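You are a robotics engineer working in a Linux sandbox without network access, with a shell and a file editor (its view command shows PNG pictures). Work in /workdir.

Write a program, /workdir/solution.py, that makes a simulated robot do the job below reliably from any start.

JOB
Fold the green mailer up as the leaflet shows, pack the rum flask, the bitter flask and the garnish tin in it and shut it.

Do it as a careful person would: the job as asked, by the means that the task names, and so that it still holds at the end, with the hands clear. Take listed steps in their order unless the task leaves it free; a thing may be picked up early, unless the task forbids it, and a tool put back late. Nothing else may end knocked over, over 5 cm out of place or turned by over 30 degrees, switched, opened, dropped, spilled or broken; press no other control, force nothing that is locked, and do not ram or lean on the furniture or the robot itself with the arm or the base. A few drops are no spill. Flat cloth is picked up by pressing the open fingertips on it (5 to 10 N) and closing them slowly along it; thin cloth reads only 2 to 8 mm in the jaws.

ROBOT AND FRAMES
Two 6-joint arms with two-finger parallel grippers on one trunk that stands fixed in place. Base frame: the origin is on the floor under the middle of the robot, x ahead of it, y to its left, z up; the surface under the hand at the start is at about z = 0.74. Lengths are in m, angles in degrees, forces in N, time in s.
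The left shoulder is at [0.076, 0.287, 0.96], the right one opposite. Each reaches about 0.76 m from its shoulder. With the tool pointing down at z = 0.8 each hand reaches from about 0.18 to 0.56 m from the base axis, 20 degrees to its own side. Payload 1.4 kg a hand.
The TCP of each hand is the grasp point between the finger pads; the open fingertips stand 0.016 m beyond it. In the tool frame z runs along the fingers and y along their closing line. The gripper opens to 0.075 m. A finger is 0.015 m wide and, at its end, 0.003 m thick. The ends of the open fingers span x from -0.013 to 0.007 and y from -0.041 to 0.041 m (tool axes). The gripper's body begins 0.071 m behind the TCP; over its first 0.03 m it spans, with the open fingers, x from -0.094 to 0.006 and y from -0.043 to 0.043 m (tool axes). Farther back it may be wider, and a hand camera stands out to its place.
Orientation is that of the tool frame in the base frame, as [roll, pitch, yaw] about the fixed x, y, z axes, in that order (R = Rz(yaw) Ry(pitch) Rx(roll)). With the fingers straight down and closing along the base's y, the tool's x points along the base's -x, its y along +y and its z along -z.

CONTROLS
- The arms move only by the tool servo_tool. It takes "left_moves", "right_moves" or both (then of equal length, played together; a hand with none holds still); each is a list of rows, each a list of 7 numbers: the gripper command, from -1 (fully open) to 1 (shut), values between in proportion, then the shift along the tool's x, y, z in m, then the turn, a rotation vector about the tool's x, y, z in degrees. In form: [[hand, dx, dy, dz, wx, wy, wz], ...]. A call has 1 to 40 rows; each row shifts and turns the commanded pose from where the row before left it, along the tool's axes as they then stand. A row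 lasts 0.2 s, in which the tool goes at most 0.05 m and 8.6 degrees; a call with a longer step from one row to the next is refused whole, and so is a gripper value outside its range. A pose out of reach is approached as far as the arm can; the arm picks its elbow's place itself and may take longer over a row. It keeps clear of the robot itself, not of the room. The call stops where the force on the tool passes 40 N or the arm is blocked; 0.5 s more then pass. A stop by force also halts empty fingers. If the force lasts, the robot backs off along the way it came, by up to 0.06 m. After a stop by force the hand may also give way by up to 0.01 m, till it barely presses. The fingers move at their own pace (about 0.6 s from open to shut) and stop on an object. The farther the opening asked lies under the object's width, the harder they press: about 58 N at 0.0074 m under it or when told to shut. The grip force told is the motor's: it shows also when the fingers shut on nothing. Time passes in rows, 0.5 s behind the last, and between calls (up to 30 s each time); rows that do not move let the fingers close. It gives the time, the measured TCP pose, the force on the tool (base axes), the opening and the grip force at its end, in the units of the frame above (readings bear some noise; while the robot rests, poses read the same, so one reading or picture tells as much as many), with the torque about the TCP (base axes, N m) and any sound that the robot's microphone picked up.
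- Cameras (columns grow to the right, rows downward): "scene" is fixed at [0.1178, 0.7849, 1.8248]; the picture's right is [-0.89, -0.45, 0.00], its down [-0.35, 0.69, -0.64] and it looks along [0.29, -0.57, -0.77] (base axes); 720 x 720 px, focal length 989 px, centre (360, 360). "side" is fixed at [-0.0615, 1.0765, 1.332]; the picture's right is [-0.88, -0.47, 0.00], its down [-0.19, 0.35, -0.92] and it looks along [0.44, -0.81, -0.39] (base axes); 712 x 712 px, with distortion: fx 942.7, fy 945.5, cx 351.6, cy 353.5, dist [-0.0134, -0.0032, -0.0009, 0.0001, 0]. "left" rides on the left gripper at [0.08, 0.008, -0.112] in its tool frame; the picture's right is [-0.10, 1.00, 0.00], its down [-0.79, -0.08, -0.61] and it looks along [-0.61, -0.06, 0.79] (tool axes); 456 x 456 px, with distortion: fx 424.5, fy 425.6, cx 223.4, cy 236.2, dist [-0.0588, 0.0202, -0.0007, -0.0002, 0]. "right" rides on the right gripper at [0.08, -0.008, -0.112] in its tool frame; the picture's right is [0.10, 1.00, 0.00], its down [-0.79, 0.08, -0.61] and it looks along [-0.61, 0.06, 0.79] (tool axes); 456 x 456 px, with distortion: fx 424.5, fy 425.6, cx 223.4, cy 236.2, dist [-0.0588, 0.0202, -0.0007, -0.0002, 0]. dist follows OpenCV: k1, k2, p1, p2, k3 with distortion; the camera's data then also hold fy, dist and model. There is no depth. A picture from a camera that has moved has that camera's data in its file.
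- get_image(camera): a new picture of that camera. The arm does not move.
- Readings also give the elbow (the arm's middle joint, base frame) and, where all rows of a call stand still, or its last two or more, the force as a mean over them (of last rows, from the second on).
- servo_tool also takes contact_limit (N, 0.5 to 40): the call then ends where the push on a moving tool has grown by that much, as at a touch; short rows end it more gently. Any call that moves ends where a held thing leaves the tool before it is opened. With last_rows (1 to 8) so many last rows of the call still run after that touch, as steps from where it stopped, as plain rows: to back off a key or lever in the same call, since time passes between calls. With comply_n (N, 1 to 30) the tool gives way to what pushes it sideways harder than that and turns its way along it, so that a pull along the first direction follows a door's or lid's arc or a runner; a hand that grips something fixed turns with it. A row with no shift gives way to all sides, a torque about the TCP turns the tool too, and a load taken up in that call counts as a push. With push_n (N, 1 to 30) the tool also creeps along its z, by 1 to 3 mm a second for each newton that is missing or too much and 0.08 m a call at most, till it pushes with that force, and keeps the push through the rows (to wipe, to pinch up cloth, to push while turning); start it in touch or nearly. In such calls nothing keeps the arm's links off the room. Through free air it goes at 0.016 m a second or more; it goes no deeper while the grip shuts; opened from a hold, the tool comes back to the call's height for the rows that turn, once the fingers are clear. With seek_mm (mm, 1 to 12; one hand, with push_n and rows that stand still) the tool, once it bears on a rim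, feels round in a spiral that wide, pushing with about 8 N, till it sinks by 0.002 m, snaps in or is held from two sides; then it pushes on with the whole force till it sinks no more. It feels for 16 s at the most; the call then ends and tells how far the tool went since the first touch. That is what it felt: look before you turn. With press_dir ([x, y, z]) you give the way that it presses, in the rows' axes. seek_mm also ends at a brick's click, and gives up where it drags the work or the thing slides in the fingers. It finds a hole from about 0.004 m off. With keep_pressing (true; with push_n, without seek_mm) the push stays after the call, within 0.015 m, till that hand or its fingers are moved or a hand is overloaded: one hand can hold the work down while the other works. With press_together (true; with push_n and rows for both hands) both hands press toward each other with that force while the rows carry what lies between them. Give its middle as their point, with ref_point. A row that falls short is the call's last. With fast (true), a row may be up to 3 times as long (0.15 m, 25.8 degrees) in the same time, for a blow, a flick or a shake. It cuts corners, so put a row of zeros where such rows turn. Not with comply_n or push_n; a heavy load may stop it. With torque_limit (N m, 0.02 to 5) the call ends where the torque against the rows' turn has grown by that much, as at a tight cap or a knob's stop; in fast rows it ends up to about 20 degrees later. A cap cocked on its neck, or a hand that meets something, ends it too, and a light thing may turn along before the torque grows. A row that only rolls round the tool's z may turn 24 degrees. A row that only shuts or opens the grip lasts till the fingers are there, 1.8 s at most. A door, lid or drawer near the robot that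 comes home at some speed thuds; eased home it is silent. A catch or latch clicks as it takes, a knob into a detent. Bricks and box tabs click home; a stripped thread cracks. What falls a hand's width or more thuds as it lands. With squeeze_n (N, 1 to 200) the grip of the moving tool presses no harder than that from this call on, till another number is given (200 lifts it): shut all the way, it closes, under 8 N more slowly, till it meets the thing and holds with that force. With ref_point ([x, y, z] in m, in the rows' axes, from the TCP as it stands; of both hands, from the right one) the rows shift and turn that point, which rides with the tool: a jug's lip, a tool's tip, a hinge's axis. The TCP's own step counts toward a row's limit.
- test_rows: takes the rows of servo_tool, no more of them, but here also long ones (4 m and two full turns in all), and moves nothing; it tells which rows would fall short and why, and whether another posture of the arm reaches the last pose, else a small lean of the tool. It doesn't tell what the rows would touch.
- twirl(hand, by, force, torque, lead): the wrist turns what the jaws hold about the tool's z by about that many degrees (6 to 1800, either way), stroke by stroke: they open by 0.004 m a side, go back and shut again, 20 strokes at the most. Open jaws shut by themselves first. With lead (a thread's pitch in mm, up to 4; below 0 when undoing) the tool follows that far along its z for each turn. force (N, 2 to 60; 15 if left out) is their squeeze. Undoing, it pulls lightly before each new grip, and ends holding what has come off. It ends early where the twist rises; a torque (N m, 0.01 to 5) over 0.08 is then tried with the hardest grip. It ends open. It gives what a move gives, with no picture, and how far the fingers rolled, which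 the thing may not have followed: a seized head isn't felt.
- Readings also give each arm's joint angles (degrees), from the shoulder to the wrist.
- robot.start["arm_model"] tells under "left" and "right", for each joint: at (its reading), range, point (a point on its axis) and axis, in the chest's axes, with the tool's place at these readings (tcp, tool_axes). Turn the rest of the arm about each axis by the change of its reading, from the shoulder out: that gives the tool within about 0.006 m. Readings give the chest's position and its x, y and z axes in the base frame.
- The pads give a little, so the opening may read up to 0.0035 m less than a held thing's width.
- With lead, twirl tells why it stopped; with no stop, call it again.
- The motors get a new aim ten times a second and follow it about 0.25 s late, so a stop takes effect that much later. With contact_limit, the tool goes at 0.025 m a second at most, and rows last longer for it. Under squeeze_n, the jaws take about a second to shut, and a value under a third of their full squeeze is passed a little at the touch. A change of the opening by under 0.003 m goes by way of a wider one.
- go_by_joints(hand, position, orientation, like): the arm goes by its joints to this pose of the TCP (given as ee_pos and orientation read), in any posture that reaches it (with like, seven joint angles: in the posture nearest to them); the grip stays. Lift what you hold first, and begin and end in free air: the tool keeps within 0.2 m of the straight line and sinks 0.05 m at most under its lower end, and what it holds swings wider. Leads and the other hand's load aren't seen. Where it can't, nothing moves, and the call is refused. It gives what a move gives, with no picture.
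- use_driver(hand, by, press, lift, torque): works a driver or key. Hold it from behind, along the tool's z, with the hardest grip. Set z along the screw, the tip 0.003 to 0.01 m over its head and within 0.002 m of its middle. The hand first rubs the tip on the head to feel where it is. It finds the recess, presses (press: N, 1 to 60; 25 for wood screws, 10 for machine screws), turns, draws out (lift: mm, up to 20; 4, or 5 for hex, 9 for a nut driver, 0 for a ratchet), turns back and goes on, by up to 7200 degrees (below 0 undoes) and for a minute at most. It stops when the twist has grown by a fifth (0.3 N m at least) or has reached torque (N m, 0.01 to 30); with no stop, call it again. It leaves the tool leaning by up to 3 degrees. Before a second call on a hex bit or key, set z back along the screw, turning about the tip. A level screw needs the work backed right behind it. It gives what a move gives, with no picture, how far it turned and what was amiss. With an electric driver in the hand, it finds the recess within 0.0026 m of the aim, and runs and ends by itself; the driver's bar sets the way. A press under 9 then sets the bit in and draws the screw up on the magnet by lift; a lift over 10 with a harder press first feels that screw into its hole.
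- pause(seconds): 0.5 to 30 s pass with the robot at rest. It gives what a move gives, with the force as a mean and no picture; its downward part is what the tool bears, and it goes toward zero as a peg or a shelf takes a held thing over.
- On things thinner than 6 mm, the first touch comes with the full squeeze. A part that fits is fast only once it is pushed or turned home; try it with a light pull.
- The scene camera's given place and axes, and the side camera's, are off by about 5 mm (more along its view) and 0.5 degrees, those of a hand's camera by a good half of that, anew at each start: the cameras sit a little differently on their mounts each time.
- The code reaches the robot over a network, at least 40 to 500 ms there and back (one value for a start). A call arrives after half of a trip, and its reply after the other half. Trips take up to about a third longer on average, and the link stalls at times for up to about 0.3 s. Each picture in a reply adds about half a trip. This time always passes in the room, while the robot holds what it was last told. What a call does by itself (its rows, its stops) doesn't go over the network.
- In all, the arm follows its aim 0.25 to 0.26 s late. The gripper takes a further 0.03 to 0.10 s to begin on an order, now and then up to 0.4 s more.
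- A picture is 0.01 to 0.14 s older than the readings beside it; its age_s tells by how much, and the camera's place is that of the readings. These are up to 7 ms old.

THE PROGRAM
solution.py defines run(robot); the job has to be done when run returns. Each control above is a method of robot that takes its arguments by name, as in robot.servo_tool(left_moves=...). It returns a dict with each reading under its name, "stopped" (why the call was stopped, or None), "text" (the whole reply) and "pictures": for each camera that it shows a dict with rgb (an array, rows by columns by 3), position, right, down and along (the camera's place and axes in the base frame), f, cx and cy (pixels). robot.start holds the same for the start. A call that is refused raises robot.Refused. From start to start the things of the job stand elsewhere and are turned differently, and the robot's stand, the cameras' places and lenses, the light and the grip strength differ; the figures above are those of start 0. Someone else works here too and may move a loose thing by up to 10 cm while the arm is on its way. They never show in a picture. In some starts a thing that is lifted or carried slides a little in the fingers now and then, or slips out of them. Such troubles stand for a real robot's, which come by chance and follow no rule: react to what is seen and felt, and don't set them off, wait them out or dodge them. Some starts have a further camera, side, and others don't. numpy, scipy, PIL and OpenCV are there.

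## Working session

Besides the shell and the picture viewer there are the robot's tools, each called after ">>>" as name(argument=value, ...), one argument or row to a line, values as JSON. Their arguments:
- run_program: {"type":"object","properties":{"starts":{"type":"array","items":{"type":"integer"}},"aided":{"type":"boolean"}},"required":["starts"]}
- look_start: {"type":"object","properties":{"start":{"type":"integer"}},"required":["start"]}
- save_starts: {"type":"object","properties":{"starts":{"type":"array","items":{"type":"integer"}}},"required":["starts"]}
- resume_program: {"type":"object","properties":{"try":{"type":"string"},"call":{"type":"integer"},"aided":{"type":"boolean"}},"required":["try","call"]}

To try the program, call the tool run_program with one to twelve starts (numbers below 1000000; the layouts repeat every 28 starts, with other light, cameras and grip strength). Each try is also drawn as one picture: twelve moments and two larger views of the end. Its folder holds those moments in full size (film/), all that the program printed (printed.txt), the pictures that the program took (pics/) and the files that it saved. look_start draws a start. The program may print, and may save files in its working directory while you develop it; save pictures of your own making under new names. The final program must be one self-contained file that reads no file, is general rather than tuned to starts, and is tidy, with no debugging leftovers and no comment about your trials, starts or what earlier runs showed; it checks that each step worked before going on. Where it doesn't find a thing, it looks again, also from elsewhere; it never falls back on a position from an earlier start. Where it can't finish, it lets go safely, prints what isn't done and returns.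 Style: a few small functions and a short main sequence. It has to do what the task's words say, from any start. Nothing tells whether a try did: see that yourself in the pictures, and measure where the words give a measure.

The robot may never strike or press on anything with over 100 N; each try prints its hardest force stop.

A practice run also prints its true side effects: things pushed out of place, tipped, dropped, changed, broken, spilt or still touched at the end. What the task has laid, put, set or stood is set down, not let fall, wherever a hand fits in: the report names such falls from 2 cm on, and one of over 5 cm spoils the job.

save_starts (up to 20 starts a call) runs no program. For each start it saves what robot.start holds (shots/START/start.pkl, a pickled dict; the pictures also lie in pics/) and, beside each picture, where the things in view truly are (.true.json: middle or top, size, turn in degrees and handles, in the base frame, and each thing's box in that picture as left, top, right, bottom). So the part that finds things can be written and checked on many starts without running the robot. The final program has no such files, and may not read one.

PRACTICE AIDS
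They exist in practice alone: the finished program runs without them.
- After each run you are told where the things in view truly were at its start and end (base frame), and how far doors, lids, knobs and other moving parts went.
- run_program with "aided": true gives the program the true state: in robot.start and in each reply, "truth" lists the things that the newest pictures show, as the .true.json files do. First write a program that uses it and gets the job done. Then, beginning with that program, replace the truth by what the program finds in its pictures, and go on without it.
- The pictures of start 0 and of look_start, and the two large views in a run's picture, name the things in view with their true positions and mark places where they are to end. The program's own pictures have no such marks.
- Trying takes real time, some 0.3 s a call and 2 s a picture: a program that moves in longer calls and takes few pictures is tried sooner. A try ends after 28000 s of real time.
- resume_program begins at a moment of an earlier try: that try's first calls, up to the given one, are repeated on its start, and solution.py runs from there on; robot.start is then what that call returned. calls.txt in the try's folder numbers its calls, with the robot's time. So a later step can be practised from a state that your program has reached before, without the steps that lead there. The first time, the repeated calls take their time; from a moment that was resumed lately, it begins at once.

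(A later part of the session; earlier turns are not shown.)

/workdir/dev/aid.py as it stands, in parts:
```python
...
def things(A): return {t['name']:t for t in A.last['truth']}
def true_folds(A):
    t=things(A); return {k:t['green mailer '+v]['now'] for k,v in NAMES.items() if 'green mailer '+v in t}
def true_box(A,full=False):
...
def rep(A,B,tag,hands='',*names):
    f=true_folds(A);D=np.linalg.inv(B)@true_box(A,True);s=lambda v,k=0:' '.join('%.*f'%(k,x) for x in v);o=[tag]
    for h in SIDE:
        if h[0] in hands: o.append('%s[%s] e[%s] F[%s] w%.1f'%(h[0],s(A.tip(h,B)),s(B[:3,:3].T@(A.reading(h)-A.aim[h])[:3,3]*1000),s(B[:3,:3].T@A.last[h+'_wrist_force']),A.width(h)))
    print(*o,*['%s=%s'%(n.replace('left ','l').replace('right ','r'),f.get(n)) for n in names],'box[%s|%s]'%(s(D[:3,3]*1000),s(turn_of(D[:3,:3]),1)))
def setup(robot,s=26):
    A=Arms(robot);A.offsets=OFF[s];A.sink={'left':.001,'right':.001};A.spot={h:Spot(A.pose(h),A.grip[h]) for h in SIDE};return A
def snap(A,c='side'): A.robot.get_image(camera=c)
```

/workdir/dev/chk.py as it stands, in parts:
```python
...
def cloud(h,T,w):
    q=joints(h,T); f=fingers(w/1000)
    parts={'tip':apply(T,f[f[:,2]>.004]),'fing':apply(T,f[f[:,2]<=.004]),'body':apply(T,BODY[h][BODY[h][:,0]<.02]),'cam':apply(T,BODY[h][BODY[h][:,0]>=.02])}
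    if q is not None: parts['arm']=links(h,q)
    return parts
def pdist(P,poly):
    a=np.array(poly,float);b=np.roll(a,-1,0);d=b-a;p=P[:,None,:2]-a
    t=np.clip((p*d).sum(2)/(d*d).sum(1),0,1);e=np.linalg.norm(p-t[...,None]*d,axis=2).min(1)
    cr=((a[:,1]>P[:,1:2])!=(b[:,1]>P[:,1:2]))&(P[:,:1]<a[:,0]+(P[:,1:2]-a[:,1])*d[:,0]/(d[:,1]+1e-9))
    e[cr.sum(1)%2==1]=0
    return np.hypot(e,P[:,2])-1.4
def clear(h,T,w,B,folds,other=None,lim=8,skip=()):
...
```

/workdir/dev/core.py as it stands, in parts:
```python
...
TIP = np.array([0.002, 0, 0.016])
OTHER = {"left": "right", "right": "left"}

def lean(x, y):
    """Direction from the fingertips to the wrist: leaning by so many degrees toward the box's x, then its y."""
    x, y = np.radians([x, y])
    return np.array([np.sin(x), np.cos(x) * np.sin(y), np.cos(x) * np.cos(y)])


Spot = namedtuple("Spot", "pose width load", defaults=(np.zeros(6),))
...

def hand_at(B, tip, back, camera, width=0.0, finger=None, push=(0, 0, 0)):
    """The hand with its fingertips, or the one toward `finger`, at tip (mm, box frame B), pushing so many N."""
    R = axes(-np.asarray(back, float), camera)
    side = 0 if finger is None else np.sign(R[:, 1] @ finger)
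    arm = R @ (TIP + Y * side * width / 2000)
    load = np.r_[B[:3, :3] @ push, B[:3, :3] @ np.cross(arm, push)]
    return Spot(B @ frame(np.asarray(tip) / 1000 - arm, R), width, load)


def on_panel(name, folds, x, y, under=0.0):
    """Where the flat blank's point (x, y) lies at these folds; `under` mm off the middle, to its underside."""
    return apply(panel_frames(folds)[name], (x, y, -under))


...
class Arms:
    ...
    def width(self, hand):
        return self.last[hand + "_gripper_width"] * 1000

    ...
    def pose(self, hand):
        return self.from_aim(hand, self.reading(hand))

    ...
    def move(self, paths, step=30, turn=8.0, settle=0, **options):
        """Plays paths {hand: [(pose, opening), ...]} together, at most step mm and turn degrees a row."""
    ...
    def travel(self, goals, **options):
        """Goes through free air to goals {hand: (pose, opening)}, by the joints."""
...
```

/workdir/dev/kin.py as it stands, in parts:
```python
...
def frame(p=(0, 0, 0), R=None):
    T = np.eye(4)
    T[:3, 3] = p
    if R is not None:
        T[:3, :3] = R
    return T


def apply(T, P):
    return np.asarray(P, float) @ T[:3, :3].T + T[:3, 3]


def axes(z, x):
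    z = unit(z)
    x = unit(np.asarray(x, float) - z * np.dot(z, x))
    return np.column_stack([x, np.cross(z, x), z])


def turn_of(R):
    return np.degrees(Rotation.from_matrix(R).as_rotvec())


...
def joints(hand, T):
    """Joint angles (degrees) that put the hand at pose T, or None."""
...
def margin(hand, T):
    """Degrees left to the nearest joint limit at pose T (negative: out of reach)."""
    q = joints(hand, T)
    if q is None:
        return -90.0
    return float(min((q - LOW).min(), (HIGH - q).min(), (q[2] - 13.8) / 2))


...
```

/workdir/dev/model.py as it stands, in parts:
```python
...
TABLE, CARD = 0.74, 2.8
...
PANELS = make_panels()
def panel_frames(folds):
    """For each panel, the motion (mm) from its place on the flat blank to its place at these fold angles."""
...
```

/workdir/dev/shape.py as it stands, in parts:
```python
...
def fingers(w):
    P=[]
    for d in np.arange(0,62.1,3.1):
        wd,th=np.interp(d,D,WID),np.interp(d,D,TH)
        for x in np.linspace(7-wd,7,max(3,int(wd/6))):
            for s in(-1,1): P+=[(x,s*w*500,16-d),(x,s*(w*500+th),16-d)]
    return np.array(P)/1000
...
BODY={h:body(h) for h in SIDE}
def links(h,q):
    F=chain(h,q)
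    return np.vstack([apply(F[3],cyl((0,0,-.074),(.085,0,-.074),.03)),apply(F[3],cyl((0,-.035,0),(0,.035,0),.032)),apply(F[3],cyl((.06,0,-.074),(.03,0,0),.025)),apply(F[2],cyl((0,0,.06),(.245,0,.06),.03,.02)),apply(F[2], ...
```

```bash
cd /workdir; python3 - <<'E'
s=open('dev/core.py').read()
a=s.index('def lean(');b=s.index('Spot = ')
s=s[:a]+'''def attitude(right, back, camera):
    """A hand that points down with its camera toward that bearing, then leans to the box's right and back."""
    return rot(X, -back) @ rot(Y, right) @ rot(Z, camera) @ np.diag([1.0, -1, -1])


'''+s[b:]
s=s.replace("def hand_at(B, tip, back, camera, width=0.0, finger=None, push=(0, 0, 0)):","def hand_at(B, tip, angles, width=0.0, finger=None, push=(0, 0, 0)):").replace("R = axes(-np.asarray(back, float), camera)","R = attitude(*angles)")
open('dev/core.py','w').write(s)
E
cat > dev/srch.py <<'E'
from chk import *
from core import *
import itertools
def box_at(x,y,yaw=-90): return frame((x,y,TABLE),rot(Z,yaw))
def _pts(poly,s=2.5):
    poly=np.array(poly,float);lo,hi=poly.min(0),poly.max(0)
    g=np.stack(np.meshgrid(np.arange(lo[0],hi[0],s),np.arange(lo[1],hi[1],s)),-1).reshape(-1,2);g=np.c_[g,0*g[:,0]]
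    e=np.vstack([a+(b-a)*np.linspace(0,1,int(np.linalg.norm(b-a)/1.5)+2)[:,None] for a,b in zip(poly,np.roll(poly,-1,0))])
    return np.vstack([g[pdist(g,poly)<-1.39],np.c_[e,0*e[:,0]]])
PP={n:_pts(p[3]) for n,p in PANELS.items()}
def tree(folds,names):
    F=panel_frames(folds);return cKDTree(np.vstack([apply(F[n],PP[n]) for n in names]),balanced_tree=False,compact_nodes=False)
def rate(h,Bs,tip,ang,w,finger,trees,others,touch,items=False):
    """least slack (mm / deg) of one pose, with its name"""
    out=[]
    for B in Bs:
        T=hand_at(B,tip,ang,w,finger).pose;m=margin(h,T);out.append((m,'joint'))
        if m<0: return min(out)
        L=links(h,joints(h,T));low=L[(L[:,2]<.96)&(abs(L[:,1])<.42)]
        if len(low): out.append(((low[:,0].min()-.15)*1000,'trunk'))
    T=hand_at(np.eye(4),tip,ang,w,finger).pose;f=fingers(w/1000);d=16-f[:,2]*1000
    f=apply(T,f)*1000;b=apply(T,BODY[h])*1000;L=apply(np.linalg.inv(B),L)*1000;allp=np.vstack([b,L])
    out.append((allp[:,2].min()-5,'table'));out.append(((f[:,2]+12-d*.25)[d>8].min(),'ftable'))
    if items: 
        k=allp[:,0]>items
        if k.any(): out.append((allp[k,2].min()-32,'items'))
    if min(out)[0]<0: return min(out)
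    out.append((trees[0].query(allp,distance_upper_bound=30)[0].min()-4,'body'))
    if trees[1] is not None: out.append((trees[1].query(f,distance_upper_bound=30)[0].min()*1.5,'finger'))
    if trees[2] is not None: out.append(((trees[2].query(f,distance_upper_bound=30)[0]*2+12-d*.3)[d>touch].min(),'touch'))
    if others is not None: out.append((others.query(np.vstack([allp,f]),distance_upper_bound=50)[0].min()-12,'hand'))
    return min(out)
def prep(h,Bs,wp,other):
    names=list(PANELS);t=wp.get('on',[]);fo=wp['folds']
    trees=[tree(fo,names),tree(fo,[n for n in names if n not in t and n not in wp.get('skip',[])]),tree(fo,t) if t else None]
    o=wp.get('other',other)
    if o is not None:
        B=Bs[-1];o=cKDTree(apply(np.linalg.inv(B),np.vstack(list(cloud(OTHER[h],hand_at(B,*o).pose,o[2] if len(o)>2 else 0).values())))*1000)
    return trees,o
def check(h,Bs,wps,angs,other=None,touch=8,items=False):
    for wp,a in zip(wps,angs):
        trees,o=prep(h,Bs,wp,other);r=rate(h,Bs,wp['tip'],a,wp.get('w',0),wp.get('finger'),trees,o,touch,items)
        print('  ',np.round(wp['tip']),a,'%.0f %s'%r,[joints(h,hand_at(B,wp['tip'],a,wp.get('w',0),wp.get('finger')).pose).round().astype(int).tolist() if r[1]=='joint' and r[0]>-89 else '' for B in Bs])
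def search(h,Bs,wps,rights,backs,cams,other=None,touch=8,items=False,cap=14,smooth=.02):
    G=np.array(list(itertools.product(rights,backs,cams)),float);Rq=Rotation.from_matrix([attitude(*g) for g in G]).as_quat()
    D=np.degrees(2*np.arccos(np.clip(abs(Rq@Rq.T),0,1)));C=smooth*D+(D/30)**2*smooth*30;cost=None;back=[]
    for wp in wps:
        trees,o=prep(h,Bs,wp,other)
        s=np.array([rate(h,Bs,wp['tip'],g,wp.get('w',0),wp.get('finger'),trees,o,touch,items)[0] for g in G])
        c=(np.maximum(cap-s,0)/5)**2
        if cost is None: cost=c
        else: M=cost[:,None]+C;back.append(M.argmin(0));cost=M.min(0)+c
    k=[cost.argmin()]
    for b in back[::-1]: k.append(b[k[-1]])
    angs=[tuple(int(v) for v in G[i]) for i in k[::-1]];check(h,Bs,wps,angs,other,touch,items);return angs
E
cat > /tmp/s1.py <<'E'
import sys,time; sys.path[:0]=['/workdir/dev']
from srch import *
B1=box_at(.39,.25);B2=box_at(.39,-.12)
t=time.time()
for name,Bs,other,fr in (('right side',[B1],((-35,-56.5,20),(-30,0,180),2),90),('left side mirrored',[B2],((-93,-10,35),(-30,0,-90),9),90)):
    print(name,'back ear')
    wps=[dict(tip=on_panel('right back ear',f,95+42,56.5+25,4),folds=f,on=['right back ear'],skip=['base','right outer','back']) for f in [{'back':86,'front':fr,'right back ear':a} for a in(0,30,60,90,120,140,160)]]
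    search('right',Bs,wps,range(-15,76,15),range(-60,31,15),range(-180,91,30),other,items=200)
    print(name,'front ear')
    wps=[dict(tip=on_panel('right front ear',f,95+42,-56.5-25,4),folds=f,on=['right front ear'],skip=['base','right outer','front']) for f in [{'back':86,'front':fr,'right back ear':95,'right front ear':a} for a in(0,30,60,90,120,140,160)]]
    search('right',Bs,wps,range(-15,76,15),range(-60,31,15),range(-180,91,30),other,items=200)
print(time.time()-t)
E
python3 /tmp/s1.py
```

```text
right side back ear
   [137.  62.  26.] (30, -45, -180) -1 joint [[44, 51, 113, -36, 93, 119]]
   [133.  41.  28.] (60, -45, -180) -0 joint [[35, 65, 110, -60, 60, 118]]
   [119.  24.  29.] (60, -45, -180) -2 joint [[38, 64, 111, -62, 62, 120]]
   [99. 16. 29.] (60, -45, -180) -3 joint [[41, 65, 109, -61, 65, 121]]
   [77. 20. 29.] (75, -15, -150) -1 joint [[38, 75, 90, -53, 44, 119]]
   [65. 28. 28.] (60, 0, -150) -0 joint [[39, 68, 84, -18, 48, 118]]
   [57. 40. 28.] (60, 0, -150) -0 joint [[39, 70, 78, -15, 47, 118]]
right side front ear
   [137. -60.  26.] (60, 0, -150) -0 joint [[39, 55, 119, -42, 48, 118]]
   [133. -39.  26.] (75, -15, -150) -0 joint [[37, 69, 113, -70, 43, 118]]
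   [119. -22.  26.] (75, -15, -150) -0 joint [[37, 70, 107, -66, 43, 118]]
   [ 99. -15.  26.] (60, 0, -150) -0 joint [[39, 61, 102, -30, 48, 118]]
   [ 77. -18.  26.] (60, 0, -150) -2 joint [[41, 62, 99, -30, 49, 120]]
   [ 65. -26.  26.] (45, 15, -150) -1 joint [[43, 62, 82, 10, 50, 119]]
   [ 57. -38.  26.] (75, 15, -120) -0 joint [[43, 74, 92, -54, 41, 118]]
left side mirrored back ear
   [137.  62.  26.] (15, 30, 30) -2 joint [[4, 65, 54, 90, 73, -116]]
   [133.  41.  28.] (15, 30, 0) -0 joint [[5, 66, 55, 88, 72, -85]]
   [119.  24.  29.] (-15, 30, 0) -1 joint [[19, 68, 56, 89, 95, -73]]
   [99. 16. 29.] (-15, 30, 0) -2 joint [[22, 68, 55, 90, 93, -71]]
   [77. 20. 29.] (-15, 30, 30) -1 joint [[25, 64, 60, 89, 92, -99]]
   [65. 28. 28.] (-15, 0, 60) -1 joint [[30, 37, 105, 45, 103, -119]]
   [57. 40. 28.] (-15, 0, 60) -1 joint [[30, 40, 100, 47, 103, -119]]
left side mirrored front ear
   [137. -60.  26.] (45, -60, 0) -1 joint [[-22, 55, 173, -89, 28, -114]]
   [133. -39.  26.] (45, -60, 0) -1 joint [[-18, 53, 170, -89, 30, -108]]
   [119. -22.  26.] (30, -30, 30) -1 joint [[1, 15, 162, -28, 61, -119]]
   [ 99. -15.  26.] (45, -60, -30) -0 joint [[-6, 45, 166, -88, 40, -65]]
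   [ 77. -18.  26.] (75, -45, -30) -2 joint [[-13, 44, 129, 21, 11, -120]]
   [ 65. -26.  26.] (45, -60, -60) -1 joint [[1, 43, 166, -89, 45, -30]]
   [ 57. -38.  26.] (75, 0, 0) -1 joint [[-8, 45, 120, 42, 17, -119]]
60.43848490715027
```

```bash
cd /workdir; python3 - <<'E'
s=open('dev/srch.py').read()
s=s.replace("if m<0: return min(out)","if m<0: return (m-60,'joint')").replace("if min(out)[0]<0: return min(out)","if min(out)[0]<0: return (min(out)[0]-30,min(out)[1])").replace("L[(L[:,2]<.96)&","L[(L[:,2]<.92)&").replace("r[0]>-89","r[0]>-149")
open('dev/srch.py','w').write(s)
E
python3 /tmp/s1.py
```

```text
right side back ear
   [137.  62.  26.] (15, -45, -150) 11 touch ['']
   [133.  41.  28.] (30, -45, -120) 9 touch ['']
   [119.  24.  29.] (30, -45, -120) 10 touch ['']
   [99. 16. 29.] (15, -45, -90) 14 touch ['']
   [77. 20. 29.] (15, -45, -90) 12 touch ['']
   [65. 28. 28.] (0, -45, -120) 7 body ['']
   [57. 40. 28.] (15, -60, -150) 4 body ['']
right side front ear
   [137. -60.  26.] (30, -30, 30) 15 touch ['']
   [133. -39.  26.] (30, -30, 30) 22 touch ['']
   [119. -22.  26.] (45, -30, 30) 22 touch ['']
   [ 99. -15.  26.] (60, -15, 60) 13 body ['']
   [ 77. -18.  26.] (60, 15, 90) 14 body ['']
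   [ 65. -26.  26.] (60, 30, 90) 7 touch ['']
   [ 57. -38.  26.] (45, 30, 60) 6 touch ['']
left side mirrored back ear
   [137.  62.  26.] (15, -45, -150) 11 touch ['']
   [133.  41.  28.] (15, -45, -150) 9 touch ['']
   [119.  24.  29.] (15, -30, -150) 10 touch ['']
   [99. 16. 29.] (15, -15, -180) 13 touch ['']
   [77. 20. 29.] (15, -15, -180) 11 body ['']
   [65. 28. 28.] (0, -30, -180) 9 body ['']
   [57. 40. 28.] (0, -30, -180) 13 body ['']
left side mirrored front ear
   [137. -60.  26.] (15, -15, -180) 13 touch ['']
   [133. -39.  26.] (15, -15, -180) 14 touch ['']
   [119. -22.  26.] (15, -15, -180) 13 touch ['']
   [ 99. -15.  26.] (15, -15, -180) 12 touch ['']
   [ 77. -18.  26.] (30, 0, -180) 15 touch ['']
   [ 65. -26.  26.] (30, 0, -180) 11 body ['']
   [ 57. -38.  26.] (30, 15, -180) 5 body ['']
73.71226453781128
```

```bash
cd /workdir; python3 - <<'E'
s=open('dev/srch.py').read()
old=s[s.index("    if trees[2] is not None: out.append"):s.index("    if others is not None")]
s=s.replace(old,"""    for Fi,poly,sg in trees[2]:
        p=apply(Fi,f);k=(pdist(p*[1,1,0],poly)<-1.39)&(d>touch)
        if k.any(): out.append(((-sg*p[k,2]-1.4)[:].min()*2+8,'touch'))
""")
s=s.replace("tree(fo,t) if t else None]","[(np.linalg.inv(panel_frames(fo)[n]),PANELS[n][3],wp.get('sign',1)) for n in t]]")
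open('dev/srch.py','w').write(s)
E
cat > /tmp/s1.py <<'E'
import sys,time; sys.path[:0]=['/workdir/dev']
from srch import *
B1=box_at(.39,.25);B2=box_at(.39,-.25)
which=sys.argv[1]
for name,Bs,other in (('right side',[B1],((-150,0,3),(-35,0,-90),60)),('left side mirrored',[B2],((-150,0,3),(-35,0,-90),60))):
    print(name,which)
    sg=1 if which=='back' else -1;n='right %s ear'%which
    wps=[dict(tip=on_panel(n,f,95+42,sg*(56.5+16),6),folds=f,on=[n],skip=['base','right outer']) for f in [{'back':86,'front':86,'right back ear':95,n:a} for a in(0,30,60,90,120,140,158)]]
    search('right',Bs,wps,range(-15,61,15),range(-60,31,15),range(-180,91,15),other,items=200)
E
python3 /tmp/s1.py back > /tmp/o1 & python3 /tmp/s1.py front > /tmp/o2; wait; cat /tmp/o1 /tmp/o2
```

```text
right side back
   [137.  64.  17.] (30, 0, -105) 3 body ['']
   [134.  42.  18.] (30, -15, -120) 6 touch ['']
   [121.  24.  20.] (30, -45, -105) 8 touch ['']
   [101.  16.  20.] (30, -45, -105) 15 body ['']
   [79. 18. 20.] (15, -45, -105) 14 body ['']
   [67. 26. 20.] (15, -45, -105) 11 body ['']
   [58. 36. 19.] (15, -60, -135) 6 table ['']
left side mirrored back
   [137.  64.  17.] (15, 15, -135) 4 joint [[-19, 74, 41, 84, 81, 26]]
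   [134.  42.  18.] (15, 15, -135) 8 body ['']
   [121.  24.  20.] (15, -15, -165) 7 touch ['']
   [101.  16.  20.] (15, -15, -180) 12 touch ['']
   [79. 18. 20.] (15, -15, -180) 12 body ['']
   [67. 26. 20.] (0, -15, -180) 7 body ['']
   [58. 36. 19.] (0, -30, -180) 15 body ['']
right side front
   [137. -64.  17.] (15, -45, -135) 10 items ['']
   [134. -42.  18.] (15, -45, -135) 15 items ['']
   [121. -24.  20.] (15, -45, -135) 19 touch ['']
   [101. -16.  20.] (30, -45, -135) 13 items ['']
   [ 79. -18.  20.] (30, -30, -135) 10 touch ['']
   [ 67. -26.  20.] (45, -30, -135) 11 body ['']
   [ 58. -36.  19.] (45, -15, -120) 7 body ['']
left side mirrored front
   [137. -64.  17.] (15, -30, -150) 14 touch ['']
   [134. -42.  18.] (15, -30, -150) 17 items ['']
   [121. -24.  20.] (15, -30, -150) 16 touch ['']
   [101. -16.  20.] (15, -30, -150) 10 touch ['']
   [ 79. -18.  20.] (30, -30, -135) 10 touch ['']
   [ 67. -26.  20.] (45, -30, -135) 11 body ['']
   [ 58. -36.  19.] (45, -15, -120) 7 body ['']
```

```bash
cd /workdir; cat > /tmp/s2.py <<'E'
import sys,time; sys.path[:0]=['/workdir/dev']
from srch import *
B=box_at(.39,.25);Bm=box_at(.39,-.25)
print('back wall sweep (left)')
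th=(30,50,70,90,110,130,150,160)
wps=[dict(tip=on_panel('flap',f,-62,250,9 if a<100 else 5),folds=f,on=['flap'],skip=[]) for a in th for f in [{'back':a,'front':44}]]
check('left',[B],wps,[(-72,0,max(-180,-90-a)) for a in th],((155,10,3),(45,0,-90)),touch=40)
check('left',[B],wps,[(-60,-20,max(-180,-90-a)) for a in th],((155,10,3),(45,0,-90)),touch=40)
print('front wall sweep')
th=(44,70,90,110,130,158)
wps=[dict(tip=on_panel('front',f,40,-56.5-50,5),folds=f,on=['front'],skip=[]) for a in th for f in [{'back':86,'front':a}]]
check('left',[B],wps,[(-15,-30,180) for a in th],((155,10,3),(45,0,-90)),touch=30)
print('pins')
f={'back':86,'front':86}
for b in(B,Bm): check('right',[b],[dict(tip=(155,10,3),folds=f,skip=['right outer','right top','right inner'])],[(45,0,-90)])
print('lift base')
for be in(0,30,50,65):
    Bt=B@frame((0,.0565,0))@frame(R=rot(X,-be))@frame((0,-.0565,0));lam=be*25/65
    f={'back':be,'front':90-be+lam};D=np.linalg.inv(B)@Bt
    tip=apply(D,on_panel('front',f,-35,-56.5-45)/1000)*1000
    TL=hand_at(B,tip,(0,lam,180)).pose
    for ang in((45,0,0),(45,10,0),(50,0,60),(30,0,30),(55,15,-20)):
        TR=hand_at(B,(55,78,3),ang).pose
        print(be,round(margin('left',TL)),ang,round(margin('right',TR)),clear('right',TR,0,Bt,f,('left',TL,2),lim=15,skip=('back',)))
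print('ears')
for which,angs in(('back',[(45,0,-100),(40,-15,-110),(30,-40,-110),(25,-40,-115),(15,-40,-120),(10,-45,-125),(5,-50,-135)]),('front',[(15,-40,-135)]*3+[(25,-35,-135),(30,-30,-135),(40,-25,-135),(45,-15,-125)])):
    sg=1 if which=='back' else -1;n='right %s ear'%which
    wps=[dict(tip=on_panel(n,f,95+42,sg*(56.5+16),6),folds=f,on=[n],skip=['base','right outer']) for f in [{'back':86,'front':86,'right back ear':95,n:a} for a in(0,30,60,90,120,140,158)]]
    for b in(B,Bm): print(which);check('right',[b],wps,angs,((-155,10,3),(-45,0,-90)))
E
python3 /tmp/s2.py
```

```text
back wall sweep (left)
   [-62. 229.  90.] (-72, 0, -120) -150 joint ['']
   [-62. 188. 144.] (-72, 0, -140) -150 joint ['']
   [-62. 131. 180.] (-72, 0, -160) -150 joint ['']
   [-62.  66. 195.] (-72, 0, -180) -93 joint [[-23, 55, 55, 121, 29, -144]]
   [-62.  -5. 185.] (-72, 0, -180) -92 joint [[-28, 41, 84, 110, 33, -150]]
   [-62. -64. 153.] (-72, 0, -180) -96 joint [[-33, 35, 103, 100, 37, -154]]
   [ -62. -109.  102.] (-72, 0, -180) -100 joint [[-38, 38, 116, 89, 41, -158]]
   [ -62. -124.   72.] (-72, 0, -180) -102 joint [[-40, 42, 119, 82, 43, -160]]
   [-62. 229.  90.] (-60, -20, -120) -150 joint ['']
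   [-62. 188. 144.] (-60, -20, -140) -150 joint ['']
   [-62. 131. 180.] (-60, -20, -160) -60 joint [[-19, 50, 56, 88, 29, -109]]
   [-62.  66. 195.] (-60, -20, -180) -78 joint [[-23, 32, 85, 84, 30, -136]]
   [-62.  -5. 185.] (-60, -20, -180) -87 joint [[-28, 21, 104, 83, 32, -145]]
   [-62. -64. 153.] (-60, -20, -180) -96 joint [[-34, 17, 120, 79, 35, -154]]
   [ -62. -109.  102.] (-60, -20, -180) -104 joint [[-40, 20, 132, 70, 39, -162]]
   [ -62. -124.   72.] (-60, -20, -180) -107 joint [[-42, 25, 136, 64, 41, -165]]
front wall sweep
   [ 40. -96.  33.] (-15, -30, 180) 6 joint [[32, -1, 169, -21, 92, -63]]
   [ 40. -78.  47.] (-15, -30, 180) 10 joint [[29, -4, 165, -14, 90, -65]]
   [ 40. -62.  51.] (-15, -30, 180) 14 joint [[27, -2, 161, -12, 89, -67]]
   [ 40. -44.  50.] (-15, -30, 180) 17 joint [[24, 2, 158, -13, 88, -69]]
   [ 40. -28.  43.] (-15, -30, 180) 20 joint [[23, 7, 155, -15, 87, -70]]
   [ 40. -12.  25.] (-15, -30, 180) 23 joint [[21, 15, 152, -20, 86, -72]]
pins
   [155  10   3] (45, 0, -90) 11 body ['']
   [155  10   3] (45, 0, -90) 11 body ['']
lift base
0 41 (45, 0, 0) 10 fing/table:8
0 41 (45, 10, 0) -90 fing/table:7
0 41 (50, 0, 60) 25 fing/table:6 body/rbackear:10 body/router:10 body/table:13 fing/base:13 body/HAND:30
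0 41 (30, 0, 30) -90 body/HAND:10 fing/table:11
0 41 (55, 15, -20) -90 cam/table:-5 cam/rinner:-0 fing/table:5 body/rbackear:11 body/table:13 fing/rbackear:13 body/rwing:15
30 26 (45, 0, 0) 10 arm/table:-25 body/HAND:29
30 26 (45, 10, 0) -90 
30 26 (50, 0, 60) 25 arm/table:-21 body/base:0 body/router:1 body/table:3 body/rbackear:10 fing/base:12 fing/table:15
30 26 (30, 0, 30) -90 body/HAND:19
30 26 (55, 15, -20) -90 cam/table:-1 cam/rinner:-0 body/rbackear:11 fing/rbackear:13
50 7 (45, 0, 0) 10 arm/table:-169 body/router:9 body/base:10 body/table:12
50 7 (45, 10, 0) -90 
50 7 (50, 0, 60) 25 arm/table:-166 body/table:-28 fing/table:-10 body/router:-1 fing/base:-1 body/base:-1 fing/router:3 body/rfrontear:8 body/front:9 body/rbackear:11
50 7 (30, 0, 30) -90 body/front:3 body/base:5 body/table:8 body/router:14 body/HAND:16
50 7 (55, 15, -20) -90 cam/table:-6 cam/rinner:-1 body/rbackear:11 fing/rbackear:14
65 -9 (45, 0, 0) 10 arm/table:-269 body/base:-1 body/router:-1 body/table:-1 body/front:11 body/rfrontear:14 arm/HAND:25
65 -9 (45, 10, 0) -90 body/router:6 body/base:7 body/table:9
65 -9 (50, 0, 60) 25 arm/table:-267 body/table:-50 fing/table:-33 fing/base:-1 body/router:-1 body/rfrontear:-1 body/base:-1 body/front:-1 fing/router:-1 body/rtop:3 arm/rfrontear:3 body/rinner:5 fing/front:11 body/rbackear:11
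65 -9 (30, 0, 30) -90 body/table:-19 fing/base:-1 body/base:-1 body/front:-0 body/rfrontear:1 body/router:1 fing/table:1 fing/front:12 body/HAND:28
65 -9 (55, 15, -20) -90 cam/table:-11 cam/rinner:-1 body/rbackear:11 fing/rbackear:14 body/router:15 body/base:15
ears
back
   [137.  64.  17.] (45, 0, -100) 6 touch ['']
   [134.  42.  18.] (40, -15, -110) 8 touch ['']
   [121.  24.  20.] (30, -40, -110) -0 body ['']
   [101.  16.  20.] (25, -40, -115) 6 body ['']
   [79. 18. 20.] (15, -40, -120) 4 body ['']
   [67. 26. 20.] (10, -45, -125) 6 body ['']
   [58. 36. 19.] (5, -50, -135) 6 body ['']
back
   [137.  64.  17.] (45, 0, -100) 3 joint [[-27, 78, 41, 85, 51, -26]]
   [134.  42.  18.] (40, -15, -110) 8 touch ['']
   [121.  24.  20.] (30, -40, -110) -0 body ['']
   [101.  16.  20.] (25, -40, -115) 6 body ['']
   [79. 18. 20.] (15, -40, -120) 4 body ['']
   [67. 26. 20.] (10, -45, -125) 6 body ['']
   [58. 36. 19.] (5, -50, -135) 6 body ['']
front
   [137. -64.  17.] (15, -40, -135) 12 touch ['']
   [134. -42.  18.] (15, -40, -135) 21 touch ['']
   [121. -24.  20.] (15, -40, -135) 19 touch ['']
   [101. -16.  20.] (25, -35, -135) 14 touch ['']
   [ 79. -18.  20.] (30, -30, -135) 10 touch ['']
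   [ 67. -26.  20.] (40, -25, -135) 11 body ['']
   [ 58. -36.  19.] (45, -15, -125) 7 body ['']
front
   [137. -64.  17.] (15, -40, -135) 12 touch ['']
   [134. -42.  18.] (15, -40, -135) 21 touch ['']
   [121. -24.  20.] (15, -40, -135) 19 touch ['']
   [101. -16.  20.] (25, -35, -135) 14 touch ['']
   [ 79. -18.  20.] (30, -30, -135) 10 touch ['']
   [ 67. -26.  20.] (40, -25, -135) 11 body ['']
   [ 58. -36.  19.] (45, -15, -125) 7 body ['']
```

```bash
cd /workdir; cat > /tmp/s3.py <<'E'
import sys,time; sys.path[:0]=['/workdir/dev']
from srch import *
B=box_at(.39,.25)
th=(28,50,70,90,110,130,150,160)
opts={'a':[('right','right wing',(120,185),((-155,10,3),(-45,0,-90)),range(0,76,15),range(-45,31,15),range(-180,91,30)),('left','left wing',(-120,185),((155,10,3),(45,0,-90)),range(-75,1,15),range(-45,31,15),range(-210,61,30))],
'b':[('left','flap',(-62,250),((155,10,3),(45,0,-90)),range(-75,1,15),range(-45,31,15),range(-210,61,30)),('left','flap',(62,250),((155,10,3),(45,0,-90)),range(0,76,15),range(-45,31,15),range(-210,61,30))]}
for h,n,p,other,r,b,c in opts[sys.argv[1]]:
    print(h,n,p)
    wps=[dict(tip=on_panel(n,f,*p,22 if a<60 else 12 if a<100 else 5),folds=f,on=[n],skip=[]) for a in th for f in [{'back':a,'front':44}]]
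    search(h,[B],wps,r,b,c,other,touch=5)
E
python3 /tmp/s3.py a > /tmp/o1 & python3 /tmp/s3.py b > /tmp/o2; wait; cat /tmp/o1 /tmp/o2
```

```text
right right wing (120, 185)
   [120. 180.  42.] (60, -45, -120) 8 touch ['']
   [120. 156.  86.] (75, -15, -90) 17 joint [[26, 78, 48, -9, 33, 51]]
   [120. 112. 118.] (75, 15, -60) 14 touch ['']
   [120.  69. 130.] (60, 15, -60) 19 joint [[31, 63, 52, 29, 36, 28]]
   [120.  17. 124.] (45, 15, -60) 11 touch ['']
   [120. -22. 103.] (45, 15, -60) 13 touch ['']
   [120. -52.  70.] (45, 15, -60) 15 touch ['']
   [120. -63.  50.] (45, 15, -60) 16 touch ['']
left left wing (-120, 185)
   [-120.  180.   42.] (-45, -30, -30) -22 touch ['']
   [-120.  156.   86.] (-60, -45, 30) 7 touch ['']
   [-120.  112.  118.] (-30, 0, 0) -3 touch ['']
   [-120.   69.  130.] (-15, 0, 0) 16 touch ['']
   [-120.   17.  124.] (-15, 0, 0) 12 touch ['']
   [-120.  -22.  103.] (-15, 0, 0) 14 touch ['']
   [-120.  -52.   70.] (-15, 0, 0) 17 touch ['']
   [-120.  -63.   50.] (-15, 0, 0) 18 touch ['']
left flap (-62, 250)
   [-62. 238.  73.] (-45, -30, 0) -7 touch ['']
   [-62. 198. 135.] (-60, -45, -60) 6 touch ['']
   [-62. 134. 179.] (-60, -30, -30) 1 touch ['']
   [-62.  69. 195.] (-45, -15, -60) 7 touch ['']
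   [-62.  -5. 185.] (-30, 0, -60) 8 touch ['']
   [-62. -64. 153.] (-30, 0, -60) 13 touch ['']
   [ -62. -109.  102.] (-30, 0, -60) 19 touch ['']
   [ -62. -124.   72.] (-30, 0, -60) 21 touch ['']
left flap (62, 250)
   [ 62. 238.  73.] (30, -45, -210) -33 touch ['']
   [ 62. 198. 135.] (45, -45, -180) -10 hand ['']
   [ 62. 134. 179.] (45, -45, -150) -21 touch ['']
   [ 62.  69. 195.] (0, 0, -180) 7 joint [[22, 37, 63, 81, 90, -68]]
   [ 62.  -5. 185.] (0, 0, -180) 14 touch ['']
   [ 62. -64. 153.] (0, 0, -180) 19 touch ['']
   [  62. -109.  102.] (0, 0, -180) 23 touch ['']
   [  62. -124.   72.] (0, 0, -180) 25 touch ['']
```

```bash
cd /workdir; cat > /tmp/s3.py <<'E'
import sys,time; sys.path[:0]=['/workdir/dev']
from srch import *
B=box_at(.385,.25)
if sys.argv[1]=='a':
  for th0,und in((22,14),(28,18)):
    for p in((120,180),(112,160)):
        wps=[dict(tip=on_panel('right wing',f,*p,und),folds=f,on=['right wing'],skip=[]) for f in [{'back':th0,'front':40}]]
        print(th0,p);search('right',[B],wps,range(30,86,5),range(-60,11,10),range(-180,91,15),((-20,0,3),(-20,-25,180)),touch=5,items=165,cap=20)
else:
  for be in(55,65,75):
    for lam in (0,10):
        Bt=B@frame((0,.0565,0))@frame(R=rot(X,-be))@frame((0,-.0565,0));f={'back':be,'front':90-be+lam};D=np.linalg.inv(B)@Bt
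        tip=apply(D,on_panel('front',f,-35,-56.5-45)/1000)*1000;TL=hand_at(B,tip,(-15,lam,180)).pose;print('beta',be,lam,margin('left',TL),margin('left',hand_at(B,tip,(0,lam,180)).pose))
    F=panel_frames(f);tr=cKDTree(apply(D,np.vstack([apply(F[n],PP[n]) for n in PANELS])/1000)*1000);ot=cKDTree(apply(np.linalg.inv(B),np.vstack(list(cloud('left',TL,2).values())))*1000)
    for p in((70,80,3),(85,80,3),(85,90,3)):
        res=[(rate('right',[B],p,a,0,None,[tr,None,[]],ot,5,165),a) for a in itertools.product(range(30,66,5),range(-30,21,10),range(-90,91,15))]
        print(p,[(round(r[0]),r[1],a) for r,a in sorted(res,reverse=True)[:3]])
E
python3 /tmp/s3.py a > /tmp/o1 & python3 /tmp/s3.py b > /tmp/o2; wait; cat /tmp/o1 /tmp/o2
```

```text
22 (120, 180)
   [120. 176.  35.] (55, -20, -90) -16 touch ['']
22 (112, 160)
   [112. 158.  27.] (35, -40, 45) -30 items ['']
28 (120, 180)
   [120. 174.  43.] (60, -20, -90) -0 touch ['']
28 (112, 160)
   [112. 156.  34.] (55, -20, -90) -28 touch ['']
beta 55 0 30.213591132102643 30.550939233132304
beta 55 10 17.3323780783645 17.7130409619937
(70, 80, 3) [(2, 'items', (40, 0, 15)), (1, 'items', (40, 0, 0)), (1, 'body', (35, -30, -90))]
(85, 80, 3) [(7, 'body', (35, 0, 15)), (2, 'items', (40, 0, 15)), (2, 'joint', (35, 0, 0))]
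(85, 90, 3) [(8, 'body', (35, -10, -15)), (7, 'body', (30, -10, 0)), (6, 'joint', (35, 0, 15))]
beta 65 0 27.109719446227857 27.406187253268143
beta 65 10 13.561322233859599 13.915098331325666
(70, 80, 3) [(2, 'body', (35, -20, -90)), (2, 'body', (40, -20, -90)), (1, 'body', (45, -20, -90))]
(85, 80, 3) [(2, 'body', (35, -20, -90)), (2, 'body', (30, -20, -90)), (-1, 'body', (35, -20, -75))]
(85, 90, 3) [(6, 'joint', (35, 0, 15)), (2, 'items', (40, 0, 15)), (1, 'items', (40, 0, 0))]
beta 75 0 24.403440575305346 24.654197736234522
beta 75 10 9.980294871177804 10.301142868117537
(70, 80, 3) [(2, 'body', (45, -10, -90)), (2, 'body', (40, -10, -90)), (1, 'body', (50, -10, -90))]
(85, 80, 3) [(2, 'body', (35, -10, -90)), (1, 'body', (30, -10, -90)), (-1, 'body', (40, -10, -75))]
(85, 90, 3) [(0, 'body', (35, -10, -75)), (0, 'body', (40, -10, -75)), (0, 'body', (35, -10, -90))]
```

```bash
cd /workdir; cat > dev/steps.py <<'E'
from aid import *
WORK = frame((0.385, 0.25, TABLE), rot(Z, -90))
HAND = {-1: "left", 1: "right"}
NAME = {-1: "left ", 1: "right "}


def mirrored(s, angles):
    """Hand angles given for the box's right side, for side s."""
    right, back, camera = angles
    return (right, back, camera) if s > 0 else (-right, back, -180 - camera)


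def at(B, s, tip, angles, width=0.0, finger=None, push=(0, 0, 0)):
    """hand_at for side s, given as for the right side."""
    m = np.array([s, 1, 1])
    return hand_at(B, m * tip, mirrored(s, angles), width, None if finger is None else m * finger, m * push)


def backed(spot, mm, width=None):
    """The hand drawn back along its fingers."""
    return Spot(spot.pose @ frame(-Z * mm / 1000), spot.width if width is None else width)


def raised(spot, mm, width=None):
    return Spot(frame(Z * mm / 1000) @ spot.pose, spot.width if width is None else width)


def between(keys, t):
    """The row of keys {t: values} at t."""
    ts = sorted(keys)
    return np.array([np.interp(t, ts, column) for column in np.array([keys[k] for k in ts], float).T])


def pin(A, B, s, tip, angles, force=20):
    h, x, y = HAND[s], *tip
    A.move({h: [at(B, s, (x, y, 14), angles)]})
    A.move({h: [at(B, s, (x, y, 0), angles)]}, step=5, settle=1)
    A.move({h: [at(B, s, (x, y, CARD), angles, push=(0, 0, -force))]}, step=8, settle=1)


def unpin(A, s, mm=40):
    h = HAND[s]
    A.move({h: [raised(A.spot[h], 0)]}, step=10)
    A.move({h: [raised(A.spot[h], mm)]})


def first_fold(A):
    B = true_box(A); h = 'left'; x = -35
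    def P(z, a, w, push=(0, 0, 0)): return hand_at(B, (x, -48, z), (0, a, 180), w, Y, push)
    A.travel({'right': Spot(frame((.3, -.2, .95), axes(-Z, -X)), 0), h: P(60, 0, 75)})
    for n in range(5):
        A.move({h: [P(10, -2, 75)]}); A.move({h: [P(-1, -2, 75)]}, step=5, settle=1)
        A.move({h: [P(2.8, -3, 75, (0, 0, -20))]}, step=8, settle=1)
        F = (0, 6, -22)
        A.move({h: [P(2.8, -3, 70, F)._replace(width=45)]}, settle=4, squeeze_n=18 if n == 0 else 14); rep(A, B, 'sq', 'l', 'front')
        w = A.width(h)
        A.move({h: [P(2.8, a, w, F)._replace(width=45) for a in (9, 18, 27)]}, turn=3); rep(A, B, 'rot', 'l', 'front')
        A.move({h: [P(2.8, 24, w, (0, 0, -12))._replace(width=75)]}, settle=2)
        A.move({h: [P(15, 10, 75)]}, settle=1); B = true_box(A)
        if true_folds(A)['front'] > 13: break
    th = true_folds(A)['front']; lam = 38
    e = on_panel('front', {'front': th}, x, -119.4, 1.4); tip = np.array([x, e[1] + (e[2] - 3) * np.tan(np.radians(lam)), 3])
    Q = lambda p, w: hand_at(B, p, (0, -lam, 180), w, -Y)
    A.move({h: [P(35, 0, 75), Q(tip + (0, -30, 25), 45), Q(tip + (0, -22, 0), 45)]})
    A.move({h: [Q(tip + (0, 1, 0), 45)]}, step=8)
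    A.move({h: [Q(tip + (0, 1, 0), 18)]}, step=4, settle=1, squeeze_n=200); rep(A, B, 'near', 'l', 'front')
    r = 63 - (e[2] - 3) / np.cos(np.radians(lam))
    R = lambda a, t, w=0: hand_at(B, on_panel('front', {'front': a}, x, -56.5 - r), (0, t - 90, 180), w)
    A.move({h: [R(th + (90 - lam - th) * k, 90 - lam, 14 * (1 - k) - 8 * k) for k in (.15, .3, .45, .6, .8, 1)]}, step=6, settle=2); rep(A, B, 'arc', 'l', 'front')
    A.move({h: [R(a, a) for a in (60, 70, 80, 90)]}, step=8, settle=1); rep(A, B, 'upright', 'l', 'front')


def held_at(A, h, B):
    """The hand's pose in the frame of the box that it holds."""
    return np.linalg.inv(B) @ A.pose(h)


def carry(A, h, goal):
    B = true_box(A); G = held_at(A, h, B)
    w, d = turn_of(goal[:3, :3] @ B[:3, :3].T), goal[:3, 3] - B[:3, 3]
    A.move({h: [Spot(frame(B[:3, 3] + d * t + Z * z, rot(Z, w[2] * t) @ B[:3, :3]) @ G, 0)
                for t, z in ((0, .004), (.25, .004), (.5, .004), (.75, .004), (1, .004), (1, 0))]}, step=15, turn=6, settle=1)


def about(point, axis, deg):
    p = np.asarray(point) / 1000
    return frame(p, rot(axis, deg)) @ frame(-p)


LID = {15: (55, -20, -90, 18), 50: (68, -15, -90, 16), 70: (68, 10, -65, 12), 90: (60, 15, -60, 9), 110: (45, 15, -60, 5)}


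def lid_spot(B, a, x=120):
    *angles, under = between(LID, a)
    return hand_at(B, on_panel('right wing', {'back': a}, x, 182, under), angles)


def let_go_wall(A, B, s):
    """Opens the hand that holds the front wall, giving way to the wall as it springs back."""
    h = HAND[s]; T = A.spot[h].pose
    A.move({h: [Spot(frame(B[:3, :3] @ (0, -.004 * k, 0)) @ T, 15 * k) for k in range(1, 6)]}, settle=2)
    A.move({h: [raised(A.spot[h], 50)]})


def back_wall(A):
    B = true_box(A); G = held_at(A, 'left', B); tip = apply(G, TIP) * 1000
    up = lambda k: Spot(B @ frame((0, .015 * k, .1 * k)) @ about(tip, Y, -15 * k) @ G, 0)
    start = lid_spot(B, 28)
    out = Spot(frame(B[:3, :3] @ (.06, 0, .01)) @ start.pose, 0)
    A.move({'left': [up(.5), up(1)]}, step=15); rep(A, B, 'lifted', 'l', 'front', 'back')
    print(things(A).get('green mailer right lid wing', {}).get('centre'))
    A.travel({'right': backed(out, 50)}); A.move({'right': [out, start]}, step=15, settle=1); rep(A, B, 'under', 'r', 'front', 'back'); snap(A)
    A.move({'left': [up(.5), up(0)]}, step=10, settle=1); rep(A, B, 'down', 'l', 'front', 'back')
    let_go_wall(A, B, -1); rep(A, B, 'free', 'l', 'front', 'back')
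    base = (15, -28, 0)
    A.move({'left': [at(B, -1, (10, -20, 90), base), at(B, -1, (10, 10, 50), base)]}); pin(A, B, -1, (10, 10), base); rep(A, B, 'pin', 'l', 'front', 'back')
    B = true_box(A)
    for a in ((35, 45, 55), (65, 75, 85), (95, 105)):
        A.move({'right': [lid_spot(B, b) for b in a]}, step=12); rep(A, B, 'fold%d' % a[-1], 'r', 'back', 'lid', 'right wing')
    A.move({'right': [lid_spot(B, b) for b in (90, 75, 60, 45)]}, settle=1); rep(A, B, 'rest', 'r', 'back', 'lid', 'right wing')
    unpin(A, -1, 60)
    A.move({'left': [at(B, -1, (155, 10, 70), OUTER)]}); pin(A, B, -1, (155, 10), OUTER); rep(A, B, 'pin', 'l', 'front', 'back')
    B = true_box(A)
    for a in ((55, 70, 85), (100, 115, 130), (140, 150), (157,)):
        A.move({'right': [lid_spot(B, b) for b in a]}, step=12, settle=1); rep(A, B, 'fold%d' % a[-1], 'r', 'back', 'lid', 'right wing', 'front')
    snap(A)
    A.move({'right': [lid_spot(B, b) for b in (145, 130, 115, 100, 85, 70)]}, settle=1); rep(A, B, 'rest', 'r', 'back', 'lid', 'right wing', 'front')


OUTER = (45, 0, -90)
E
cat > solution.py <<'E'
import sys,pickle; sys.path[:0]=['/workdir/dev']
from steps import *
def run(robot):
    A=setup(robot);first_fold(A);carry(A,'left',WORK);rep(A,WORK,'carried','l','front');back_wall(A)
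E
```

```text
(no output)
```

>>> run_program(
  starts=[26],
  aided=true,
)

```text
start 26: the program crashed; ended at 85 s after 46 calls; force stops 0; side effects: gift box is still touched; picture: runs/023_start26/film.png
truly, at the start (base frame, m): green mailer middle [0.434, 0.072, 0.741], turned -97.0 degrees; rum flask middle [0.603, -0.36, 0.76], turned 101.0 degrees; green mailer inside top [0.437, 0.071, 0.743], turned -97.0 degrees; bitter flask middle [0.585, -0.27, 0.76], turned 97.0 degrees; garnish tin middle [0.567, -0.18, 0.759], turned 104.0 degrees; green mailer front wall middle [0.346, 0.082, 0.741], turned to 0.0 degrees (shut 90.0, open 0.0); green mailer right front ear middle [0.334, -0.038, 0.741], turned to -0.0 degrees (shut 90.0, open 0.0); green mailer left front ear middle [0.361, 0.201, 0.741], turned to -0.0 degrees (shut 90.0, open 0.0); green mailer right outer wall middle [0.419, -0.058, 0.741], turned to -0.0 degrees (shut 90.0, open 0.0); green mailer right wall top middle [0.415, -0.092, 0.741], turned to 0.0 degrees (shut 90.0, open 0.0); green mailer right inner wall middle [0.411, -0.126, 0.741], turned to 0.0 degrees (shut 90.0, open 0.0); green mailer left outer wall middle [0.448, 0.201, 0.741], turned to -0.0 degrees (shut 90.0, open 0.0); green mailer back wall middle [0.521, 0.062, 0.741], turned to -0.0 degrees (shut 90.0, open 0.0); green mailer right back ear middle [0.506, -0.057, 0.741], turned to 0.0 degrees (shut 90.0, open 0.0); green mailer left wall top middle [0.452, 0.235, 0.741], turned to 0.0 degrees (shut 90.0, open 0.0); green mailer left inner wall middle [0.456, 0.269, 0.741], turned to 0.0 degrees (shut 90.0, open 0.0)
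truly, at the end (base frame, m): green mailer middle [0.399, 0.254, 0.741], turned -87.0 degrees; rum flask middle [0.603, -0.36, 0.76], turned 101.0 degrees; green mailer inside top [0.403, 0.254, 0.743], turned -87.0 degrees; bitter flask middle [0.585, -0.27, 0.76], turned 97.0 degrees; garnish tin middle [0.568, -0.18, 0.759], turned 104.0 degrees; green mailer right lid wing middle [0.58, 0.154, 0.742], turned to 2.2 degrees (shut 90.0, open 0.0); green mailer front wall middle [0.314, 0.249, 0.755], turned to 25.9 degrees (shut 90.0, open 0.0); green mailer back wall middle [0.487, 0.259, 0.741], turned to 0.0 degrees (shut 90.0, open 0.0); green mailer right back ear middle [0.492, 0.139, 0.742], turned to 0.1 degrees (shut 90.0, open 0.0); green mailer left outer wall middle [0.391, 0.384, 0.742], turned to 0.4 degrees (shut 90.0, open 0.0); green mailer right outer wall middle [0.406, 0.124, 0.742], turned to 0.1 degrees (shut 90.0, open 0.0); green mailer left front ear middle [0.308, 0.369, 0.755], turned to 0.5 degrees (shut 90.0, open 0.0); green mailer left back ear middle [0.478, 0.379, 0.742], turned to 1.0 degrees (shut 90.0, open 0.0); green mailer right front ear middle [0.322, 0.13, 0.755], turned to -0.0 degrees (shut 90.0, open 0.0); green mailer left wall top middle [0.389, 0.419, 0.742], turned to 1.1 degrees (shut 90.0, open 0.0); green mailer lid middle [0.573, 0.264, 0.742], turned to 0.1 degrees (shut 90.0, open 0.0)
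truly, parts that move: green mailer front wall turns from 90 (shut) to 0 (open) degrees: 0 at the start, 0 to 55.2 on the way, 25.9 at the end; green mailer right front ear turns from 90 (shut) to 0 (open) degrees: -0 at the start, -0 to -0 on the way, -0 at the end; green mailer left front ear turns from 90 (shut) to 0 (open) degrees: -0 at the start, -0 to 0.5 on the way, 0.5 at the end; green mailer right outer wall turns from 90 (shut) to 0 (open) degrees: -0 at the start, -0.1 to 0.8 on the way, 0.1 at the end; green mailer right wall top turns from 90 (shut) to 0 (open) degrees: 0 at the start, -0.1 to 0 on the way, -0.1 at the end; green mailer right inner wall turns from 90 (shut) to 0 (open) degrees: 0 at the start, 0 to 0 on the way, -0 at the end; green mailer left outer wall turns from 90 (shut) to 0 (open) degrees: -0 at the start, -0 to 1 on the way, 0.4 at the end; green mailer back wall turns from 90 (shut) to 0 (open) degrees: -0 at the start, -0 to 7.5 on the way, 0 at the end
F[-3 -7 12] w46.2 front=3.2 box[1 -0 0|0.2 0.0 0.0]
sq l[-35 -87 -2] e[-9 -2 8] F[0 -3 20] w67.5 front=3.1 box[-0 -1 0|0.2 0.0 0.0]
rot l[-36 -78 12] e[-11 -29 19] F[-2 -9 12] w51.4 front=8.3 box[-0 3 0|0.2 0.0 0.0]
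sq l[-35 -87 -2] e[-8 -2 8] F[2 -2 19] w67.2 front=8.2 box[-0 -1 0|0.2 0.0 0.2]
rot l[-37 -81 15] e[-11 -32 21] F[-2 -9 13] w59.4 front=36.0 box[0 3 0|0.4 -0.0 -0.1]
sq l[-35 -87 -2] e[-8 -1 8] F[2 -3 21] w66.3 front=11.3 box[-0 -1 0|0.3 -0.0 0.1]
rot l[-36 -81 14] e[-10 -32 21] F[-1 -9 13] w58.5 front=39.3 box[1 3 0|0.3 -0.0 -0.2]
near l[-34 -101 8] e[1 -1 -0] F[-1 0 -1] w17.6 front=14.1 box[-0 9 0|0.1 -0.0 -0.3]
arc l[-35 -87 38] e[-0 -1 -1] F[-0 0 -3] w5.1 front=19.3 box[0 22 8|-5.4 -0.0 0.0]
upright l[-39 -61 51] e[-4 -4 2] F[-2 -4 3] w4.0 front=47.2 box[0 32 3|-2.8 -0.0 -1.8]
carried l[-36 -89 52] e[0 5 1] F[0 0 3] w3.9 front=45.0 box[3 8 4|-3.6 -0.4 -0.2]
lifted l[-41 -81 151] e[-2 1 -1] F[0 -0 -2] w2.9 front=38.9 back=5.3 box[12 1 89|-21.7 -14.3 -1.5]
None
under r[123 179 44] e[3 3 -1] F[6 -6 0] w0.1 front=39.4 back=6.6 box[4 -3 87|-22.6 -13.5 0.9]
down l[-37 -95 52] e[2 2 -0] F[1 3 -0] w2.8 front=55.2 back=7.5 box[-2 1 10|4.7 -0.5 1.6]
free l[-40 -120 101] e[-1 -2 -1] F[0 -0 -2] w75.2 front=26.0 back=0.8 box[-6 4 12|10.5 -0.8 2.5]
pin l[-10 7 -1] e[3 35 17] F[-0 1 12] w0.0 front=25.9 back=0.0 box[-8 6 -0|0.0 -0.0 3.7]
Traceback (most recent call last):
  File "solution.py", line 4, in run
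    A=setup(robot);first_fold(A);carry(A,'left',WORK);rep(A,WORK,'carried','l','front');back_wall(A)
                                                                                        ~~~~~~~~~^^^
  File "/workdir/dev/steps.py", line 119, in back_wall
    A.move({'right': [lid_spot(B, b) for b in a]}, step=12); rep(A, B, 'fold%d' % a[-1], 'r', 'back', 'lid', 'right wing')
    ~~~~~~^^^^^^^^^^^^^^^^^^^^^^^^^^^^^^^^^^^^^^^^^^^^^^^^^
  File "/workdir/dev/core.py", line 73, in move
    goals = {h: (self.to_aim(h, s.pose, s.load), s.width) for h, s in zip(paths, stage)}
                 ~~~~~~~~~~~^^^^^^^^^^^^^^^^^^^
  File "/workdir/dev/core.py", line 56, in to_aim
    raise Trouble("the %s arm cannot reach a pose %s %s" % (hand, T[:3, 3].round(3), joints(hand, T)))
core.Trouble: the right arm cannot reach a pose [0.576 0.131 0.808] None
```

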